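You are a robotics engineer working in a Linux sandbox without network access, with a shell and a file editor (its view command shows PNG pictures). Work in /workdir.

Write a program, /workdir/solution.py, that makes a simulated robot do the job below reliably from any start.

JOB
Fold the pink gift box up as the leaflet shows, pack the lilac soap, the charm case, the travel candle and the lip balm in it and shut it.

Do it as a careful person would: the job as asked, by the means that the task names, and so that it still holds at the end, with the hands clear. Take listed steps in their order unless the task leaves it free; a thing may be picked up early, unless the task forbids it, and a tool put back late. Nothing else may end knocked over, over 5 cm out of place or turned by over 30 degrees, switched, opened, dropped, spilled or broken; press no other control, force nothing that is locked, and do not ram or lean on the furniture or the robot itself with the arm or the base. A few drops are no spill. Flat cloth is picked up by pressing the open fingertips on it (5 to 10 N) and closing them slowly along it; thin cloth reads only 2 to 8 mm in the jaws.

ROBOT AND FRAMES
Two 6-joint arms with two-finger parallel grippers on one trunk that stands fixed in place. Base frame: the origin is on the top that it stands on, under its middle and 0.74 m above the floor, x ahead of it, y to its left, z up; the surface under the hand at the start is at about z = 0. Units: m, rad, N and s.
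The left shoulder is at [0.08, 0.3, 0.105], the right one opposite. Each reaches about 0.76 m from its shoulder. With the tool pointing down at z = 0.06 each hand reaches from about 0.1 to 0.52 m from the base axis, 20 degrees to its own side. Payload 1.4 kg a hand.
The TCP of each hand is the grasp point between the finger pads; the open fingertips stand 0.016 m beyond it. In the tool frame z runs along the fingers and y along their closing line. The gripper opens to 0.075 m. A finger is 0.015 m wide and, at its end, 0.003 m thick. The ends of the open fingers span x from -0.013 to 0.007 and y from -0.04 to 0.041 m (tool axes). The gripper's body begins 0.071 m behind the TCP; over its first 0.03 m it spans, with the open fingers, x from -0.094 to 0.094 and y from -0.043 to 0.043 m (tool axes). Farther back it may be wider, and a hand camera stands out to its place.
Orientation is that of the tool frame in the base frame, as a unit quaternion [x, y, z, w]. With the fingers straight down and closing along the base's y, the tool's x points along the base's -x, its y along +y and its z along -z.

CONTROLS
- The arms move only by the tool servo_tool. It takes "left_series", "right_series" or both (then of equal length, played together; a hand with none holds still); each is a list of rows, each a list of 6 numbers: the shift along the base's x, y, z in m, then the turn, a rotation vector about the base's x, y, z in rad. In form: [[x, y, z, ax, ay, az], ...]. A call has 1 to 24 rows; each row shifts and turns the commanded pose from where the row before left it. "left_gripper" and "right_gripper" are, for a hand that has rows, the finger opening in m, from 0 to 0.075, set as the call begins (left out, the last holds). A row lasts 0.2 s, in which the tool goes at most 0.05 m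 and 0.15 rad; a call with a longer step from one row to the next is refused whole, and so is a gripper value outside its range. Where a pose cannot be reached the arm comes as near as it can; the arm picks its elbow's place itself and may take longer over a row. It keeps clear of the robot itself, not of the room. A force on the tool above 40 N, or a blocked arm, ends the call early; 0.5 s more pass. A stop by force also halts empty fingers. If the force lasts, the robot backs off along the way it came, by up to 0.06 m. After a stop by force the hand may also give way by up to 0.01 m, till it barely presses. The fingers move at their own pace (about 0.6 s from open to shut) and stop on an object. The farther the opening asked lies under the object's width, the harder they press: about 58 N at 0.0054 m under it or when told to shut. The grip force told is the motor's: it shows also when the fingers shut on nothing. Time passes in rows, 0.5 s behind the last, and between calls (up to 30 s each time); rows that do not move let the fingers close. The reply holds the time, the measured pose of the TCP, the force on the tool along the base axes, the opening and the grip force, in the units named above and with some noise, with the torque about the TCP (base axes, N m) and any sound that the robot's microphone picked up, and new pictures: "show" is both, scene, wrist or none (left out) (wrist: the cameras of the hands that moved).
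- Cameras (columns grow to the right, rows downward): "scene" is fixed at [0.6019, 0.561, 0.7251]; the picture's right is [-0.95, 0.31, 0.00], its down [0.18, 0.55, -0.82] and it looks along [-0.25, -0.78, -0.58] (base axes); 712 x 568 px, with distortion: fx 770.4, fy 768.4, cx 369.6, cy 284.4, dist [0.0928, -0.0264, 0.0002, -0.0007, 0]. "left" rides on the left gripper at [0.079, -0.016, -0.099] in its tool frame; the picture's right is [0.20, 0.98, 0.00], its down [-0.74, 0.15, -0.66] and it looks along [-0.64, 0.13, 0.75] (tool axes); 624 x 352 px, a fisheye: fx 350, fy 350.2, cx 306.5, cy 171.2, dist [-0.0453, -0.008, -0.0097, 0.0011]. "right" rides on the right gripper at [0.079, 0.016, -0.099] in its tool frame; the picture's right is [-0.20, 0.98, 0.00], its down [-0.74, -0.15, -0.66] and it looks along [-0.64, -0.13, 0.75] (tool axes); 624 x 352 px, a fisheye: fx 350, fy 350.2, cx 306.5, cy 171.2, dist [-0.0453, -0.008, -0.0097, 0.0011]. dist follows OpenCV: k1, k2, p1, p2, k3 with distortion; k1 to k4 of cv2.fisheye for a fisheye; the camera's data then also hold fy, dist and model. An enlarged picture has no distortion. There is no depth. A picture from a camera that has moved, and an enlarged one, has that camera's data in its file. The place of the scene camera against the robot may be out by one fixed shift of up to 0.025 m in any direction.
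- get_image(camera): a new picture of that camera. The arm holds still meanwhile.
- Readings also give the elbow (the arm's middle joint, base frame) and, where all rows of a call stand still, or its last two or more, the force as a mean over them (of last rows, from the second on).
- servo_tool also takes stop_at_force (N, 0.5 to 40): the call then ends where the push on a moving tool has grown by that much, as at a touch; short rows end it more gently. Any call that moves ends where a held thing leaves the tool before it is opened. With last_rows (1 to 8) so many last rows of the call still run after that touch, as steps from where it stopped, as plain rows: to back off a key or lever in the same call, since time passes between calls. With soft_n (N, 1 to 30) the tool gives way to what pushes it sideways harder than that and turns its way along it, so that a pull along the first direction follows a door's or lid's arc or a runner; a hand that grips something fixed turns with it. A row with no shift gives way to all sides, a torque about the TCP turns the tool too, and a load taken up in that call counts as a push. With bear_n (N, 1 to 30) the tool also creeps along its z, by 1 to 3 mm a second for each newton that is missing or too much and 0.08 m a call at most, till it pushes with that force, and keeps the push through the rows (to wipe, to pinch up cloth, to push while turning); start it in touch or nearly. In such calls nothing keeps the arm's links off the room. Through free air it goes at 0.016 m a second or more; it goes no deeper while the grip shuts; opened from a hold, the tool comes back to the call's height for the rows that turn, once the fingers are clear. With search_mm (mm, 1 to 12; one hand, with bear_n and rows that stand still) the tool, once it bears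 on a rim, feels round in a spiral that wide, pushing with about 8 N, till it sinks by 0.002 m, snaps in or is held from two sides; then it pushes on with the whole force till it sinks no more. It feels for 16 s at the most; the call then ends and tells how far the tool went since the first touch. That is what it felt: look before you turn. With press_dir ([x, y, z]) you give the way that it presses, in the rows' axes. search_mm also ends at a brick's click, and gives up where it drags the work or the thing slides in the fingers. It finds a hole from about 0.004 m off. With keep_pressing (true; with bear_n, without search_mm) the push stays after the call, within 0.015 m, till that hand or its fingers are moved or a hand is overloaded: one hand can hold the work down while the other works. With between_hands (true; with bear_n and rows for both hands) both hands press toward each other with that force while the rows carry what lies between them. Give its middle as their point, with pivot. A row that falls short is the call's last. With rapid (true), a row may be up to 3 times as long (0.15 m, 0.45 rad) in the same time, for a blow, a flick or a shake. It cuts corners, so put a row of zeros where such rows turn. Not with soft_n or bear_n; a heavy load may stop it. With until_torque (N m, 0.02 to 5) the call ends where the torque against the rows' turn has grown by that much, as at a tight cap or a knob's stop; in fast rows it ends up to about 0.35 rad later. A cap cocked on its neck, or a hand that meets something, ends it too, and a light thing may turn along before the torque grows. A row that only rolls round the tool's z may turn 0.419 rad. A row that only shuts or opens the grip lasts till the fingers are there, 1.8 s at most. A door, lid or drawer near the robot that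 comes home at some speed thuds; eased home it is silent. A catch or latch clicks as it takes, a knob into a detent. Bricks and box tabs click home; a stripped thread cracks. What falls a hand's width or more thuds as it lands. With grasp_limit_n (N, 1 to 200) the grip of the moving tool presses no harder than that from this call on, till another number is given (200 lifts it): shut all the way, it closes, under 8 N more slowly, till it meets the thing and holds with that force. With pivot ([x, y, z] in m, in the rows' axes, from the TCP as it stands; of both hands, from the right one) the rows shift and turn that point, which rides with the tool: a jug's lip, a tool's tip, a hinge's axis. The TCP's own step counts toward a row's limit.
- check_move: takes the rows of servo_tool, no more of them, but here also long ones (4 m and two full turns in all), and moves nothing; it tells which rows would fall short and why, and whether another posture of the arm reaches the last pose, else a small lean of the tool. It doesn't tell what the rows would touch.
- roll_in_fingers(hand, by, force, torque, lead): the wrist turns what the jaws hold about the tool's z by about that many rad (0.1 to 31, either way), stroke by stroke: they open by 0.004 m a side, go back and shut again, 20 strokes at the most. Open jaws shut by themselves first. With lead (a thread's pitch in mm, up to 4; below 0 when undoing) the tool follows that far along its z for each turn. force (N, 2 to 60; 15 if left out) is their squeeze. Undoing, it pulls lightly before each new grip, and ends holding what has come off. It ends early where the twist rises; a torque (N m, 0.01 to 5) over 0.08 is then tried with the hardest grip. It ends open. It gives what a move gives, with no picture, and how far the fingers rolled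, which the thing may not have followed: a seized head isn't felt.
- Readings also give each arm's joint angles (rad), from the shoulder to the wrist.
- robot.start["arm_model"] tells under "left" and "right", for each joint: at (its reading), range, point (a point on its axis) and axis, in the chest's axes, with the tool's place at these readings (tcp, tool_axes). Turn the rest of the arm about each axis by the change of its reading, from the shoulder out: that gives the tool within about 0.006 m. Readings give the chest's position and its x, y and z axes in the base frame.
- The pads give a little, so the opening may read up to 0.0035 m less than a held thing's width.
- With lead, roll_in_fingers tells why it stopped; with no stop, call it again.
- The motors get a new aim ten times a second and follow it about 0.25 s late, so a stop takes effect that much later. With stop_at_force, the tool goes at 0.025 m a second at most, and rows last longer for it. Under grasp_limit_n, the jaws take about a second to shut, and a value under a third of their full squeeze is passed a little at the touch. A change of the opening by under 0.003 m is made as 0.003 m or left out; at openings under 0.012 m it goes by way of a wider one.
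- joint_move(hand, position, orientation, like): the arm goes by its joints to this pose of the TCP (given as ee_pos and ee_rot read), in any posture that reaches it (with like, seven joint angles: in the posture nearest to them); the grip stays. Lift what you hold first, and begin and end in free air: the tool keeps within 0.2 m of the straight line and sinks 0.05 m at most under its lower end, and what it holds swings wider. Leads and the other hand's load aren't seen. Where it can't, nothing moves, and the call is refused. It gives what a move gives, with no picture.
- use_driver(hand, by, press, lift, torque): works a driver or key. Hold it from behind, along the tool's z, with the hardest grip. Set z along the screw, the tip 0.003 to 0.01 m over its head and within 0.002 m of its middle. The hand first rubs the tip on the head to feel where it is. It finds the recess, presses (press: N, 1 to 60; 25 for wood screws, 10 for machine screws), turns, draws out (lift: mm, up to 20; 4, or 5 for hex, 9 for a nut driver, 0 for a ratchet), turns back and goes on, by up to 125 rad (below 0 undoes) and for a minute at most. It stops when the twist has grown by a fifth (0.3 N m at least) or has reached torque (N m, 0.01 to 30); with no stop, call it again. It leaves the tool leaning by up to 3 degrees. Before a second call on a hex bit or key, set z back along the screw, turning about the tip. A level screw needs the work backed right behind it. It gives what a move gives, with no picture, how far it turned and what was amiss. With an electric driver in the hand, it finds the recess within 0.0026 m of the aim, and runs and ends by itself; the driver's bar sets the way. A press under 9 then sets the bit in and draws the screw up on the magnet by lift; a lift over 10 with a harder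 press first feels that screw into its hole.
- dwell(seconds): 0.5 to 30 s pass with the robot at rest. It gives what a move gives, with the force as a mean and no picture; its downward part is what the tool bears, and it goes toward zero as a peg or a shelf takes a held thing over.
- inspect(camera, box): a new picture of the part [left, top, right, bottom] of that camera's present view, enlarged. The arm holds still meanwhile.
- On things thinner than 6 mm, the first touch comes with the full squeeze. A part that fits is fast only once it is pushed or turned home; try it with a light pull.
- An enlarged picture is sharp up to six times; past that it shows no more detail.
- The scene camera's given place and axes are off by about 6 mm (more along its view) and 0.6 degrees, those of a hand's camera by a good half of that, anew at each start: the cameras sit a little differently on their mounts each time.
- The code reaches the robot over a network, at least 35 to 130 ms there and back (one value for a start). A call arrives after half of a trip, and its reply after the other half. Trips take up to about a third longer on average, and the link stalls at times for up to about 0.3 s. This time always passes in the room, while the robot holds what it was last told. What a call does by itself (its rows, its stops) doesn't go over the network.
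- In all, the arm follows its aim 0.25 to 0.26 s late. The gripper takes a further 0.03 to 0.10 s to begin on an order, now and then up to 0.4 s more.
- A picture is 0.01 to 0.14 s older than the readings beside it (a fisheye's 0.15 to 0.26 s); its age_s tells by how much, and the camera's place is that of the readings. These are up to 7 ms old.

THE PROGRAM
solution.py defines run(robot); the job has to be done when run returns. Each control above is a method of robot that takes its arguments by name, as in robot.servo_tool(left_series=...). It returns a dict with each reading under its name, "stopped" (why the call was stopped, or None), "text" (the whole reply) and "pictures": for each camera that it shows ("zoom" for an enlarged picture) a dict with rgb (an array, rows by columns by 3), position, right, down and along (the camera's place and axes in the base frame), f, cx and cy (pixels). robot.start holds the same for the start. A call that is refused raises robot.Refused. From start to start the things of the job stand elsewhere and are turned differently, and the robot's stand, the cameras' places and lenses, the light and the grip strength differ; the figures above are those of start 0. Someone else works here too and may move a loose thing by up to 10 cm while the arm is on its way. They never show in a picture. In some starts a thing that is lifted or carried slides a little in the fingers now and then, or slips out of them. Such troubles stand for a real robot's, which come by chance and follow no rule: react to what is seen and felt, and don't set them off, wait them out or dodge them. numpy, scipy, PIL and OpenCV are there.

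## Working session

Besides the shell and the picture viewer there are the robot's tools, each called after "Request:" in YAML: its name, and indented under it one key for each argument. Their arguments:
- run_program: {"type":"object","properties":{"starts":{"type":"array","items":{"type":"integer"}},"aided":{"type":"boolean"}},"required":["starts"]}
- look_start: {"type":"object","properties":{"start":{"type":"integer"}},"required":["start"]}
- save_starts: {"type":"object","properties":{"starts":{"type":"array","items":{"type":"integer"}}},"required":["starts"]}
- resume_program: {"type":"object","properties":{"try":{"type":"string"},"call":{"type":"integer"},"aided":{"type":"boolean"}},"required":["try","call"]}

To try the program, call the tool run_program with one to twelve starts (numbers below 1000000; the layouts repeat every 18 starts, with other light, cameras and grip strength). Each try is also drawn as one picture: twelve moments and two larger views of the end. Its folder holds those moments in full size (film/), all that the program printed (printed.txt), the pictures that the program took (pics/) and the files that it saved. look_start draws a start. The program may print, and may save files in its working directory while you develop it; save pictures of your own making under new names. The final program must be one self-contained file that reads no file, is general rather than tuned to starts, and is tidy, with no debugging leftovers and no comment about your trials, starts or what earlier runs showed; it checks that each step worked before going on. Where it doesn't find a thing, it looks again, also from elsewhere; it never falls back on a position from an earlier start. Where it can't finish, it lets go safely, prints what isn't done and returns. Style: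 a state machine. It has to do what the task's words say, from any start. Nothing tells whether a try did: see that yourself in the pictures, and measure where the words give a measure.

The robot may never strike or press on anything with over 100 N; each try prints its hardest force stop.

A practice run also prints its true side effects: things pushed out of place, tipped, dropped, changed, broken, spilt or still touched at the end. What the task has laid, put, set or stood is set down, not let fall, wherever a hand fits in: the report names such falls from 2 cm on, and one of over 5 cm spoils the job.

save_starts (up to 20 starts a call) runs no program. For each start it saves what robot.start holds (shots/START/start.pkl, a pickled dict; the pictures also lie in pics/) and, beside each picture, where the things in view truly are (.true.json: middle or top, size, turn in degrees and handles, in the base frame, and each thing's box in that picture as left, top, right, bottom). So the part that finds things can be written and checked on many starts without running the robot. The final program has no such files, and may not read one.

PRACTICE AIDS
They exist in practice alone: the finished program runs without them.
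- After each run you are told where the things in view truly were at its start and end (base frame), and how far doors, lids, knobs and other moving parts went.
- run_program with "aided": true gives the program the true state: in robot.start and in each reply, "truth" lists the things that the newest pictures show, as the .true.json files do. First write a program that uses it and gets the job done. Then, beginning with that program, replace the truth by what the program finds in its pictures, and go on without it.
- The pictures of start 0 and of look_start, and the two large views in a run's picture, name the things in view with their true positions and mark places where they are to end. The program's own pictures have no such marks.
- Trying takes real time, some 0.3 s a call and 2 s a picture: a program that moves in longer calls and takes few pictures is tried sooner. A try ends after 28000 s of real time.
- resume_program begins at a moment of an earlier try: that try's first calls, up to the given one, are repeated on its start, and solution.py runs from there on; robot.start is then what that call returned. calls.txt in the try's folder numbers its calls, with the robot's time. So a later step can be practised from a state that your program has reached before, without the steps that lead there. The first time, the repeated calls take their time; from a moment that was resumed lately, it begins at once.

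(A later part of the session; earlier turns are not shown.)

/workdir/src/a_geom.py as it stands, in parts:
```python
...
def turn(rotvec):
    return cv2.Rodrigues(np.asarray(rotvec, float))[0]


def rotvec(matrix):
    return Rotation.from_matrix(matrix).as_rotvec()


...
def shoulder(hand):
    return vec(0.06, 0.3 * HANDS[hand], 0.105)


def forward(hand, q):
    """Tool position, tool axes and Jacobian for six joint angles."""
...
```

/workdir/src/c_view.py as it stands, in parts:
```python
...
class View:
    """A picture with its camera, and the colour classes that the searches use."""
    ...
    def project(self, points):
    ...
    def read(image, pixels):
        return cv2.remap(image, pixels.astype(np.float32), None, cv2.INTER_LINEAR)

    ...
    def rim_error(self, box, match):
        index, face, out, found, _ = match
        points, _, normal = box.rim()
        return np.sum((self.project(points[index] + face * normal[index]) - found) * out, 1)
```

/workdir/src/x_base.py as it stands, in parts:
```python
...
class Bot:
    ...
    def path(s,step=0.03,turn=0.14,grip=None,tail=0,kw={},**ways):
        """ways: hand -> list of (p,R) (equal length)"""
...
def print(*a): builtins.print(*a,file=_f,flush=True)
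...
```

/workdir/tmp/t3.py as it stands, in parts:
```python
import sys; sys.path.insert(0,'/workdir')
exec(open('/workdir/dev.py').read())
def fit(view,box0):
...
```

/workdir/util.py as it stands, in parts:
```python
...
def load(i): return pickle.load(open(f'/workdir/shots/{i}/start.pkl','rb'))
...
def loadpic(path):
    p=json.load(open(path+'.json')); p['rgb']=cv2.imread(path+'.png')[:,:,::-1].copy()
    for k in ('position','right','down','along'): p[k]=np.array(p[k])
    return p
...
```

View /workdir/tmp/a.png

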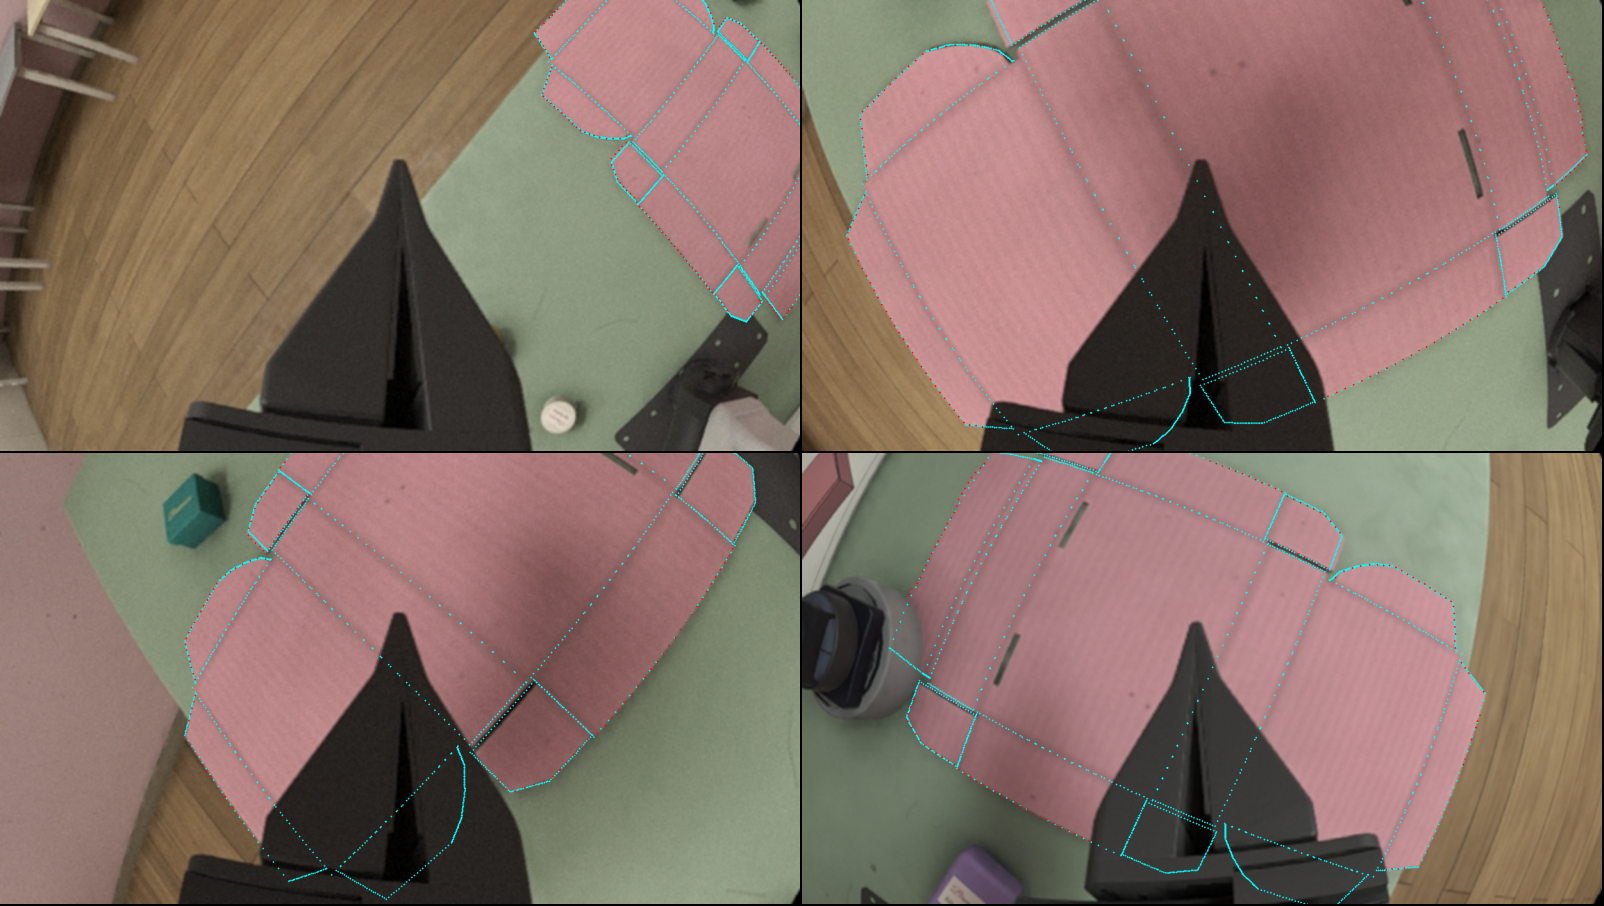

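```bash
cd /workdir && cat > tmp/t4.py <<'E'
import sys; sys.path.insert(0,'/workdir')
exec(open('/workdir/dev.py').read())
from scipy.optimize import least_squares
D=pickle.load(open('/workdir/tmp/D.pkl','rb'))
flat=Box((0,0,0),np.eye(3)).rim(); acc={}
obs=[]
for st in D:
    for h,f,p,R,q,bp,bA,m,tp,tA in D[st]:
        v=View(loadpic(f)); b=Box(bp,bA); e=v.rim_error(b,m); P,O,N=b.rim(); i=m[0]; P=P[i]+m[1]*N[i]
        sc=np.sum((v.project(P+O[i]*1e-3)-v.project(P))*m[2],1)
        for k,x,s in zip(i,e,sc):
            if s>1.0: acc.setdefault((RIM_OWNER[k].rstrip('+-'),round(flat[1][k][0],2),round(flat[1][k][1]*np.sign(flat[0][k][1]+1e-9),2)),{}).setdefault((round(flat[0][k][0]*1e3),round(abs(flat[0][k][1])*1e3)),[]).append(-x/s)
        # information on true tool pose error (dp,dR about tcp)
        w=1/(1+(e/0.6)**2)
        J=np.array([(v.rim_error(Box(p+turn(-d[3:]*1e-4)@(bp-p)-d[:3]*1e-4,turn(-d[3:]*1e-4)@bA),m)-e)/1e-4 for d in np.eye(6)]).T
        C=np.linalg.inv(J.T@(J*w[:,None])/1.0**2)+np.diag([.0007**2]*3+[.003**2]*3)
        dR=tA@bA.T; obs.append((st,h,q,np.r_[dR@(p-bp)+tp-p,rotvec(dR)],np.linalg.cholesky(np.linalg.inv(C)).T,R))
if len(sys.argv)>1:
  for k,d in acc.items():
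    print(k,' '.join(f'{a[0]},{a[1]}:{np.median(x):.1f}' for a,x in sorted(d.items())[::max(1,len(d)//6)] if len(x)>3))
pickle.dump(obs,open('/workdir/tmp/obs.pkl','wb'))
E
python3 tmp/t4.py 1; cat > tmp/t5.py <<'E'
import sys; sys.path.insert(0,'/workdir')
exec(open('/workdir/dev.py').read())
obs=pickle.load(open('/workdir/tmp/obs.pkl','rb'))
def grav(h,q):
    p,R,J=forward(h,q); t=np.zeros(6)
    c=R@vec(-0.035,0,-0.11); t+=(J[:3].T+np.cross(J[3:].T,c))@vec(0,0,-9)
    a=q[1]; e=q[1]+q[2]-np.pi/2; fx=0.245*np.cos(e)+0.06*np.sin(e); wx=0.06*np.cos(e+q[3])
    t[3]+=4*wx; t[2]+=4*(fx+wx)+4.5*fx+10*fx*.5; t[1]+=4*(fx+wx)+4.5*fx+5*fx+(18.5+7)*0.264*np.sin(a)
    return t
keys=sorted({o[:2] for o in obs})
def solve(use):
    A=[];y=[];raw=[]
    for st,h,q,d,W,R in obs:
        p,_,J=forward(h,q); row=np.zeros((6,len(keys)*24+6)); k=keys.index((st,h))*24
        row[:,k:k+6]=J*0.03
        cam=R@vec(.079,0,-.099); M=np.zeros((6,6)); M[:3,:3]=R*0.002; M[3:,3:]=R*0.004; M[:3,3:]=np.cross(R.T,-cam).T*0.004
        row[:,k+6:k+12]=M*('c' in use)
        B=np.zeros((6,6)); B[:3,:3]=np.eye(3)*0.002; B[3:,3:]=np.eye(3)*0.005; B[:3,3:]=np.cross(np.eye(3),p-shoulder(h)).T*0.005
        row[:,k+12:k+18]=B*('b' in use)
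        row[:,k+18:k+24]=J*np.tanh(grav(h,q)/vec(1,.5,.5,.1,.1,.05))*0.005*('s' in use)
        row[:,-6:]=J*grav(h,q)*vec(.01,.01,.01,.05,.05,.05)*('g' in use)
        A.append(W@row); y.append(W@d); raw.append((row,d))
    A=np.vstack(A); y=np.concatenate(y); x=np.linalg.solve(A.T@A+np.eye(A.shape[1]),A.T@y)
    r=np.array([d-row@x for row,d in raw]); print(use,'chi2',((y-A@x)**2).sum().round(),'prior',(x@x).round(),'n',len(y),'rms',(r[:,:3].std(0)*1e3).round(1),deg(r[:,3:].std(0)).round(2),'sag',x[-6:]*vec(.01,.01,.01,.05,.05,.05))
    return x
for u in ('','c','g','cb','cs','cgb','cgs','cg'): x=solve(u)
for i,k in enumerate(keys): print(k,deg(x[i*24:i*24+6]*0.03).round(2),(x[i*24+6:i*24+9]*2).round(1),deg(x[i*24+9:i*24+12]*.004).round(2))
E
python3 tmp/t5.py
```

```text
('inner', np.float64(0.07), np.float64(1.0)) 119,88:0.4 124,87:0.5 129,87:0.4 134,87:0.3 139,86:0.5 144,86:0.4 149,86:0.4 154,85:0.5
('inner', np.float64(1.0), np.float64(0.0)) 157,3:-0.2 157,13:-0.2 157,27:-0.2 157,48:2.6 157,72:-0.1 157,82:-0.3
('side', np.float64(0.0), np.float64(1.0)) -61,135:-0.2 -40,135:-0.1 -20,135:0.0 0,135:0.0 20,135:0.1 40,135:0.0 61,135:-0.2
('front ear', np.float64(0.0), np.float64(-1.0)) 66,94:-0.2 71,94:-0.3 82,94:-0.5 88,94:-0.5 93,94:-0.4 98,94:-0.5 104,94:-0.6 109,94:-0.5 115,94:-0.1
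('front ear', np.float64(1.0), np.float64(0.0)) 118,97:0.3 118,103:0.3 118,108:0.2 118,114:0.3 118,120:0.2
('front ear', np.float64(0.46), np.float64(0.89)) 100,132:-0.5 105,130:-0.4 110,127:-0.3 115,124:-0.2
('front ear', np.float64(0.0), np.float64(1.0)) 66,134:-0.6 72,134:-0.6 77,134:-0.7 83,134:-0.6 89,134:-0.6 94,134:-0.7
('back ear', np.float64(0.0), np.float64(-1.0)) -109,94:-0.1 -104,94:-0.1 -98,94:-0.1 -93,94:-0.1 -88,94:-0.2 -82,94:-0.1 -77,94:-0.1 -71,94:-0.1 -66,94:-0.3
('wing', np.float64(0.91), np.float64(0.41)) -117,92:-0.8
('wing', np.float64(0.71), np.float64(0.71)) -126,104:0.2 -122,98:-0.1
('wing', np.float64(0.6), np.float64(0.8)) -138,113:-0.3 -132,108:0.1
('front', np.float64(0.0), np.float64(1.0)) 69,92:-0.2 75,92:-0.0 80,92:-0.1 86,92:-0.1 91,92:-0.1 96,92:-0.1 102,92:-0.1 107,92:-0.1
('back', np.float64(0.0), np.float64(1.0)) -107,91:-0.1 -101,91:-0.0 -96,91:-0.1 -91,91:-0.1 -85,91:-0.0 -80,91:0.0 -75,91:0.0 -69,91:0.2
('back ear', np.float64(-0.5), np.float64(0.86)) -110,124:0.5 -105,127:0.1 -101,130:-0.0 -96,132:-0.6
('back ear', np.float64(0.0), np.float64(1.0)) -91,134:-1.0 -86,134:-0.9 -81,134:-0.9 -76,134:-0.8 -71,134:-0.9 -66,134:-0.1
('wing', np.float64(0.0), np.float64(1.0)) -210,121:0.0 -205,121:0.2 -200,121:0.2 -195,121:0.1 -189,121:0.2 -184,121:0.2 -179,121:0.2 -173,121:0.2 -168,121:0.2 -163,121:0.3 -158,121:0.3
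('back ear', np.float64(-1.0), np.float64(-0.0)) -112,103:1.1 -112,108:0.2 -112,114:0.2 -112,120:0.1
('wing', np.float64(0.39), np.float64(0.92)) -153,120:0.0 -148,118:-0.2 -143,116:-0.5
('tuck', np.float64(-0.33), np.float64(0.95)) -255,74:-0.1 -245,78:-0.0 -240,79:-0.2 -235,81:0.0
('wing', np.float64(-0.92), np.float64(0.38)) -218,109:-0.1 -216,114:0.1 -214,119:0.1
 chi2 1680.0 prior 28.0 n 312 rms [3.1 3.  3.3] [0.78 0.41 0.32] sag [0. 0. 0. 0. 0. 0.]
c chi2 870.0 prior 80.0 n 312 rms [2.3 2.6 2.7] [0.79 0.38 0.29] sag [0. 0. 0. 0. 0. 0.]
g chi2 1481.0 prior 31.0 n 312 rms [2.8 3.2 3.3] [0.74 0.4  0.31] sag [ 0.      0.0012  0.0045  0.014  -0.0152  0.0184]
cb chi2 414.0 prior 133.0 n 312 rms [2.1 2.8 2.6] [0.69 0.35 0.27] sag [0. 0. 0. 0. 0. 0.]
cs chi2 682.0 prior 81.0 n 312 rms [2.2 2.6 2.6] [0.72 0.36 0.28] sag [0. 0. 0. 0. 0. 0.]
cgb chi2 367.0 prior 125.0 n 312 rms [2.  2.8 2.6] [0.65 0.31 0.26] sag [0.     0.0009 0.0027 0.0116 0.0083 0.0045]
cgs chi2 651.0 prior 78.0 n 312 rms [2.  2.7 2.7] [0.74 0.34 0.28] sag [ 0.      0.0012  0.0047  0.003  -0.0045  0.0009]
cg chi2 726.0 prior 75.0 n 312 rms [2.  2.7 2.7] [0.75 0.34 0.29] sag [ 0.      0.0014  0.0051  0.0133 -0.0074 -0.0141]
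(21, 'left') [ 0.74 -0.15 -2.09  1.13 -0.38  1.1 ] [-3.6  1.2  2.7] [-0.07  0.03 -0.01]
(21, 'right') [ 0.32 -1.   -0.55 -0.24 -2.6   2.6 ] [1.4 1.7 2.9] [-0.32  0.1  -0.  ]
(33, 'left') [ 0.59 -0.04 -2.86  2.16 -0.01  5.16] [-0.8  2.5  3.9] [-0.16  0.41  0.02]
(33, 'right') [ 0.13 -1.15 -0.55 -0.32 -2.3   3.29] [0.1 0.9 2.8] [-0.01  0.11  0.03]
(34, 'left') [-0.04 -1.32  0.27 -2.96 -1.05  1.38] [-5.2 -0.2  2.7] [0.09 0.29 0.03]
(34, 'right') [ 0.18 -0.93 -0.41 -1.63 -0.45  1.41] [ 3.8  0.  -3.7] [0.06 0.23 0.02]
```

```bash
cd /workdir && ls -la . src exp tmp | head -120
```

```text
.:
total 76
drwxr-xr-x 10 agent agent 4096 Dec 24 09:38 .
drwxr-xr-x 22 root  root  4096 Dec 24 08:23 ..
drwxr-xr-x  2 agent agent 4096 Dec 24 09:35 __pycache__
-rw-r--r--  1 agent agent 2078 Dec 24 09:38 dev.py
drwxr-xr-x  2 agent agent 4096 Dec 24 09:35 exp
-rw-r--r--  1 agent agent  824 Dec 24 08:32 kin0.py
-rwxr-xr-x  1 agent agent   88 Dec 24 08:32 mk
-rwxr-xr-x  1 agent agent   77 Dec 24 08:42 out
drwxr-xr-x  2 agent agent 4096 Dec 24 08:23 pics
drwxr-xr-x 25 agent agent 4096 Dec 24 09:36 runs
drwxr-xr-x 20 agent agent 4096 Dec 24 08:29 shots
-rw-r--r--  1 agent agent 1052 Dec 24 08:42 show.py
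-rw-r--r--  1 agent agent 7320 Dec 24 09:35 solution.py
drwxr-xr-x  2 agent agent 4096 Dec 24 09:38 src
drwxr-xr-x  3 agent agent 4096 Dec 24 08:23 start0
drwxr-xr-x  2 agent agent 4096 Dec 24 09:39 tmp
-rw-r--r--  1 agent agent 1703 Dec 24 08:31 util.py

exp:
total 68
drwxr-xr-x  2 agent agent 4096 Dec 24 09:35 .
drwxr-xr-x 10 agent agent 4096 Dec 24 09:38 ..
-rw-r--r--  1 agent agent 1128 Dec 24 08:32 e1.py
-rw-r--r--  1 agent agent 1350 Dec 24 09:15 e10.py
-rw-r--r--  1 agent agent 2065 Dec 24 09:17 e11.py
-rw-r--r--  1 agent agent 1502 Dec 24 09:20 e12.py
-rw-r--r--  1 agent agent 1114 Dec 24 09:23 e13.py
-rw-r--r--  1 agent agent 1403 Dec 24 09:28 e14.py
-rw-r--r--  1 agent agent  921 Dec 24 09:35 e15.py
-rw-r--r--  1 agent agent 1024 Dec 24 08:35 e2.py
-rw-r--r--  1 agent agent 1709 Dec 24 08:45 e3.py
-rw-r--r--  1 agent agent 2019 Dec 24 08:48 e4.py
-rw-r--r--  1 agent agent 1494 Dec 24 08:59 e5.py
-rw-r--r--  1 agent agent 1672 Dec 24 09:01 e6.py
-rw-r--r--  1 agent agent 1663 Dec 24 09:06 e7.py
-rw-r--r--  1 agent agent 2238 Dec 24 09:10 e8.py
-rw-r--r--  1 agent agent 1997 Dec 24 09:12 e9.py

src:
total 36
drwxr-xr-x  2 agent agent 4096 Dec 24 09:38 .
drwxr-xr-x 10 agent agent 4096 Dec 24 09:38 ..
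-rw-r--r--  1 agent agent 2941 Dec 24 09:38 a_geom.py
-rw-r--r--  1 agent agent 5780 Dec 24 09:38 b_box.py
-rw-r--r--  1 agent agent 5089 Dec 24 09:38 c_view.py
-rw-r--r--  1 agent agent 6399 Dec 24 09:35 x_base.py

tmp:
total 20604
drwxr-xr-x  2 agent agent    4096 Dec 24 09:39 .
drwxr-xr-x 10 agent agent    4096 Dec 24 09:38 ..
-rw-r--r--  1 agent agent  450102 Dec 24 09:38 D.pkl
-rw-r--r--  1 agent agent 1794642 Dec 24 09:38 a.png
-rw-r--r--  1 agent agent 1303054 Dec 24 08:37 b.png
-rw-r--r--  1 agent agent 2166225 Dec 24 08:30 l1.png
-rw-r--r--  1 agent agent 2228854 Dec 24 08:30 l2.png
-rw-r--r--  1 agent agent 2177290 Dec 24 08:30 l3.png
-rw-r--r--  1 agent agent 3279202 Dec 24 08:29 m0.png
-rw-r--r--  1 agent agent 3572791 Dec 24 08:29 m1.png
-rw-r--r--  1 agent agent 3514592 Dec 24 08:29 m2.png
-rw-r--r--  1 agent agent   30962 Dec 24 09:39 obs.pkl
-rw-r--r--  1 agent agent     950 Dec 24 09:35 t.py
-rw-r--r--  1 agent agent     841 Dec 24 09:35 t2.py
-rw-r--r--  1 agent agent    1797 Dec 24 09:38 t3.py
-rw-r--r--  1 agent agent    1337 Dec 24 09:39 t4.py
-rw-r--r--  1 agent agent    1763 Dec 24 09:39 t5.py
-rw-r--r--  1 agent agent  527480 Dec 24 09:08 top.png
```

```bash
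cd /workdir && cat src/a_geom.py src/b_box.py src/c_view.py
```

```text
import numpy as np
import cv2
from scipy.spatial.transform import Rotation

# ---------------------------------------------------------------- geometry

rad, deg = np.radians, np.degrees


def vec(*values):
    return np.array(values, float)


def unit(v):
    return np.asarray(v, float) / np.linalg.norm(v)


def turn(rotvec):
    return cv2.Rodrigues(np.asarray(rotvec, float))[0]


def rotvec(matrix):
    return Rotation.from_matrix(matrix).as_rotvec()


def wrap(degrees):
    return (degrees + 180.0) % 360.0 - 180.0


X, Y, Z = np.eye(3)


def about(axis, degrees):
    return turn(axis * rad(degrees))


def tool_axes(along, camera_side):
    """Tool orientation with the fingers along one direction and the camera toward another."""
    z = unit(along)
    x = unit(camera_side - z * (z @ camera_side))
    return np.stack([x, np.cross(z, x), z], 1)


# ---------------------------------------------------------------- arm model

HANDS = {"left": 1, "right": -1}
JOINT_RANGE = np.array([[-2.58, 2.58], [-1.536, 2.059], [0.035, 3.054],
                        [-1.536, 1.536], [-1.536, 1.536], [-2.059, 2.059]])
JOINT_STIFFNESS = vec(80, 80, 80, 10, 10, 10)
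FLANGE = np.array([[0, 0, 1], [0, 1, 0], [-1, 0, 0.0]])
TIP = 0.016


def shoulder(hand):
    return vec(0.06, 0.3 * HANDS[hand], 0.105)


def forward(hand, q):
    """Tool position, tool axes and Jacobian for six joint angles."""
    links = [(Z, (0.02, 0, 0)), (Y, (0, 0, 0.264)), (Y, (0.245, 0, 0.06)),
             (Y, (0.074, 0, 0)), (Z, (0, 0, 0)), (X, (0.1663, 0, -0.044))]
    p, axes, joints = shoulder(hand), np.eye(3), []
    for (axis, link), angle in zip(links, q - vec(0, 0, np.pi / 2, 0, 0, 0)):
        joints.append((p, axes @ axis))
        axes = axes @ turn(axis * angle)
        p = p + axes @ link
    points, spins = (np.array(a) for a in zip(*joints))
    return p, axes @ FLANGE, np.hstack([np.cross(spins, p - points), spins]).T


def inverse(hand, p, axes):
    """Joint angles for a tool pose, and their margin to the limits (below 0: out of reach)."""
    w = p - 0.044 * axes[:, 0] - 0.1663 * axes[:, 2] - shoulder(hand)
    swing = np.arctan2(w[1], w[0])
    m = turn(-swing * Z) @ axes @ FLANGE.T
    pitch = (np.arctan2(-m[2, 0], m[0, 0]) + 1.5) % (2 * np.pi) - 1.5
    r = np.hypot(w[0], w[1]) - 0.02 - 0.074 * np.cos(pitch)
    z = w[2] + 0.074 * np.sin(pitch)
    upper, fore, span = 0.264, np.hypot(0.245, 0.06), np.hypot(r, z)
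    bend = np.arccos(np.clip((span**2 - upper**2 - fore**2) / (2 * upper * fore), -1, 1))
    lift = np.arctan2(r, z) - np.arctan2(fore * np.sin(bend), upper + fore * np.cos(bend))
    elbow = bend + np.arctan2(0.06, 0.245)
    q = vec(swing, lift, elbow, pitch - lift - elbow + np.pi / 2,
            np.arcsin(np.clip(m[1, 0], -1, 1)), np.arctan2(-m[1, 2], m[1, 1]))
    slack = min(np.min(q - JOINT_RANGE[:, 0]), np.min(JOINT_RANGE[:, 1] - q))
    return q, min(slack, 5 * (upper + fore - 0.005 - span))


# ---------------------------------------------------------------- box model
# Box frame: origin in the middle of the base, x toward the front wall, z up.
# "+" and "-" name the panels on its +y and -y side. Outlines are in mm, flat.

CARD = 0.003


class Panel:
    """A convex piece of card that hinges on its parent; `cuts` are its free edges."""

    def __init__(self, parent, hinge, outward, outline, cuts):
        self.parent = parent
        self.hinge = vec(*hinge, 0) / 1000
        self.outward = vec(*outward, 0)
        self.axis = np.cross(self.outward, Z)
        self.outline = np.array([(u, v, 0) for u, v in outline]) / 1000
        steps = np.roll(self.outline, -1, 0) - self.outline
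        self.normals = np.cross(steps, Z) / np.linalg.norm(steps, axis=1)[:, None]
        self.normals *= np.sign(self.normals[0] @ (self.outline[0] - self.outline.mean(0)))
        self.samples = np.zeros((0, 2, 3))
        for i in cuts:
            count = max(1, int(np.linalg.norm(steps[i]) / 0.005))
            spots = [(self.outline[i] + steps[i] * (k + 0.5) / count, self.normals[i])
                     for k in range(count)]
            self.samples = np.concatenate([self.samples, spots])


def across(near, far, near_half, far_half):
    return [(near, -near_half), (near, near_half), (far, far_half), (far, -far_half)]


def make_panels():
    panels = {
        "base": Panel(None, (0, 0), (1, 0), across(-66.6, 66.7, 91.5, 91.5), []),
        "front": Panel("base", (66.7, 0), (1, 0), across(66.7, 109.7, 92, 92), [1, 3]),
        "top": Panel("front", (109.7, 0), (1, 0), across(109.7, 116.4, 88, 88), []),
        "inner": Panel("top", (116.4, 0), (1, 0), across(116.4, 156.8, 88, 85), [1, 2, 3]),
        "back": Panel("base", (-66.6, 0), (-1, 0), across(-66.6, -109.3, 91, 91), [1, 3]),
        "lid": Panel("back", (-109.3, 0), (-1, 0), across(-109.3, -232.3, 87, 87), []),
        "tuck": Panel("lid", (-232.3, 0), (-1, 0), across(-232.3, -267, 82, 70), [1, 2, 3]),
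    }
    for s, tag in ((1, "+"), (-1, "-")):
        shapes = {
            "side": ("base", (0, 91.5), (0, 1),
                     [(-63.2, 91.5), (63.2, 91.5), (63.2, 134.7), (-63.2, 134.7)], [2]),
            "front ear": ("side" + tag, (63.2, 91.5), (1, 0),
                          [(63.2, 133.5), (63.2, 94), (117.5, 94), (117.5, 123), (97, 133.5)],
                          [1, 2, 3, 4]),
            "back ear": ("side" + tag, (-63.2, 91.5), (-1, 0),
                         [(-63.2, 133.5), (-63.2, 94), (-112, 94), (-112, 123), (-94, 133.5)],
                         [1, 2, 3, 4]),
            "wing": ("lid", (-183, 87), (0, 1),
                     [(-227, 87), (-115, 87), (-119, 96), (-129, 106), (-141, 115),
                      (-155, 121), (-213, 121)], [1, 2, 3, 4, 5, 6]),
        }
        for name, (parent, hinge, outward, outline, cuts) in shapes.items():
            panels[name + tag] = Panel(parent, (hinge[0], s * hinge[1]),
                                       (outward[0], s * outward[1]),
                                       [(u, s * v) for u, v in outline], cuts)
    return panels


PANELS = make_panels()


class Box:
    """Where the box lies and how far each crease is folded (degrees)."""

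    def __init__(self, position, axes, angles=None):
        self.position, self.axes = np.array(position, float), axes
        self.angles = {**dict.fromkeys(PANELS, 0.0), **(angles or {})}

    @property
    def heading(self):
        return deg(np.arctan2(self.axes[1, 0], self.axes[0, 0]))

    def folded(self, angles):
        return Box(self.position, self.axes, {**self.angles, **angles})

    def placed(self, x, y, heading, lift=0.0):
        return Box((x, y, CARD / 2 + lift), about(Z, heading), self.angles)

    def at(self, u, v, w=0.0):
        return self.position + self.axes @ vec(u, v, w)

    def frames(self):
        """For each panel, the turn and shift that take its flat outline into the room."""
        frames = {}
        for name, panel in PANELS.items():
            axes, shift = frames.get(panel.parent, (self.axes, self.position))
            fold = about(panel.axis, self.angles[name])
            frames[name] = axes @ fold, shift + axes @ (panel.hinge - fold @ panel.hinge)
        return frames

    def flap(self, name):
        """A panel's hinge point, its hinge axis, its outward direction and its inside normal."""
        axes, shift = self.frames()[name]
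        panel = PANELS[name]
        return shift + axes @ panel.hinge, axes @ panel.axis, axes @ panel.outward, axes[:, 2]

    def rim(self):
        """Points on all cut edges, with the outward direction and the panel's normal at each."""
        parts = []
        for name, (axes, shift) in self.frames().items():
            spots = PANELS[name].samples @ axes.T
            parts.append(np.stack([spots[:, 0] + shift, spots[:, 1],
                                   np.broadcast_to(axes[:, 2], spots[:, 0].shape)]))
        return np.concatenate(parts, 1)

    def hides(self, eye, points):
        """Which of the points lie behind some panel as seen from the eye."""
        hidden = np.zeros(len(points), bool)
        for name, (axes, shift) in self.frames().items():
            panel = PANELS[name]
            start, ends = (eye - shift) @ axes, (points - shift) @ axes
            crossing = ends[:, 2] * np.sign(start[2]) < -CARD / 4
            share = start[2] / np.where(crossing, start[2] - ends[:, 2], 1.0)
            hits = start + share[:, None] * (ends - start)
            outside = hits @ panel.normals.T - np.sum(panel.outline * panel.normals, 1)
            hidden |= crossing & (outside.max(1) < CARD / 2)
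        return hidden


RIM_OWNER = np.concatenate([[name] * len(p.samples) for name, p in PANELS.items()])


# ---------------------------------------------------------------- pictures

TABLE_TINT = vec(0.93, 1.0, 0.86)


class View:
    """A picture with its camera, and the colour classes that the searches use."""

    def __init__(self, picture, balance=None):
        self.lens = picture
        self.eye = np.array(picture["position"], float)
        self.axes = np.array([picture["right"], picture["down"], picture["along"]], float).T
        rgb = cv2.GaussianBlur(np.asarray(picture["rgb"], np.float32), (0, 0), 0.8) + 2
        self.height, self.width = rgb.shape[:2]
        ratio = rgb / rgb[..., 1:2]
        green = ((ratio[..., 0] < 0.99) & (ratio[..., 0] > 0.8) & (ratio[..., 2] < 0.97)
                 & (rgb[..., 1] > 70))
        self.balance = np.ones(3) if balance is None else balance
        if green.mean() > 0.05:
            self.balance = TABLE_TINT / np.median(ratio[green], 0)
        self.rgb = rgb * self.balance.astype(np.float32)
        r, g, b = np.moveaxis(self.rgb, 2, 0)
        self.light = (r + g + b) / 3
        self.red, self.blue = np.log(r / g), np.log(b / g)
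        self.pink = self.red - np.abs(self.blue - 0.02)
        self.blush = r - g - np.abs(b - 1.02 * g)

    def project(self, points):
        x, y, z = np.moveaxis((points - self.eye) @ self.axes, -1, 0)
        model, k = self.lens.get("model"), self.lens.get("dist")
        if model == "fisheye":
            r = np.hypot(x, y) + 1e-9
            t = np.minimum(np.arctan2(r, z), 1.35)
            scale = t * np.polyval([k[3], k[2], k[1], k[0], 1], t * t) / r
            x, y = x * scale, y * scale
        else:
            x, y = x / np.maximum(z, 1e-3), y / np.maximum(z, 1e-3)
            if model:
                r2 = np.minimum(x * x + y * y, 1.0)
                scale = np.polyval([k[4], k[1], k[0], 1], r2)
                x, y = (x * scale + 2 * k[2] * x * y + k[3] * (r2 + 2 * x * x),
                        y * scale + 2 * k[3] * x * y + k[2] * (r2 + 2 * y * y))
        return np.stack([self.lens["f"] * x + self.lens["cx"],
                         self.lens.get("fy", self.lens["f"]) * y + self.lens["cy"]], -1)

    def inside(self, pixels, border=2):
        return np.all((pixels > border) & (pixels < vec(self.width, self.height) - 1 - border), -1)

    @staticmethod
    def read(image, pixels):
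        return cv2.remap(image, pixels.astype(np.float32), None, cv2.INTER_LINEAR)

    def match_rim(self, box, reach):
        """Pairs the box's cut edges with the ends of pink found within `reach` pixels of them.

        Gives the rim indices, the side of the card that faces the camera, the edges' normals
        and the pixels found, and then the indices of all rim points that ought to show.
        """
        points, outward, normal = box.rim()
        sight = self.eye - points
        facing = np.sum(sight * normal, 1) / np.linalg.norm(sight, axis=1)
        face = np.sign(facing)[:, None] * CARD / 2
        near = points + face * normal
        pixels = self.project(near)
        along = self.project(near + 0.001 * np.cross(outward, normal)) - pixels
        out = along[:, ::-1] * (1, -1) / (np.linalg.norm(along, axis=1)[:, None] + 1e-9)
        spread = np.sum((self.project(near + 0.001 * outward) - pixels) * out, 1)
        out *= np.sign(spread)[:, None]
        cut = np.sum((self.project(points - face * normal) - pixels) * out, 1)
        due = np.flatnonzero(self.inside(pixels, 5) & (np.abs(facing) > 0.12)
                             & ~box.hides(self.eye, near))
        if not len(due):
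            return due, face[due], out[due], pixels[due], due
        pixels, out, cut = pixels[due, None], out[due, None], cut[due, None, None]
        steps = np.arange(-reach, reach + 0.1, 0.5 if reach < 12 else 1.0)
        line = pixels + out * steps[None, :, None]
        before, beyond = line - 2.5 * out, line + (3 + np.maximum(cut, 0)) * out
        fall = self.read(self.blush, line - out) - self.read(self.blush, line + out)
        ground = self.read(self.pink, beyond)
        good = ((self.read(self.pink, before) > 0.17)
                & (fall > 0.22 * self.read(self.blush, before))
                & (fall >= np.roll(fall, 1, 1)) & (fall > np.roll(fall, -1, 1))
                & ((ground < -0.07) | ((ground > 0.17) & (cut[..., 0] > 1)))
                & (self.read(self.light, beyond) > 0.5 * self.read(self.light, before))
                & self.inside(before) & self.inside(beyond))
        good[:, [0, -1]] = False
        rows = np.flatnonzero(good.any(1))
        best = np.argmin(np.where(good, np.abs(steps), np.inf), 1)[rows]
        low, mid, high = (fall[rows, best + k] for k in (-1, 0, 1))
        shift = (steps[1] - steps[0]) * 0.5 * (low - high) / (low - 2 * mid + high)
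        out = out[rows, 0]
        return due[rows], face[due[rows]], out, line[rows, best] + shift[:, None] * out, due

    def rim_error(self, box, match):
        index, face, out, found, _ = match
        points, _, normal = box.rim()
        return np.sum((self.project(points[index] + face * normal[index]) - found) * out, 1)
```

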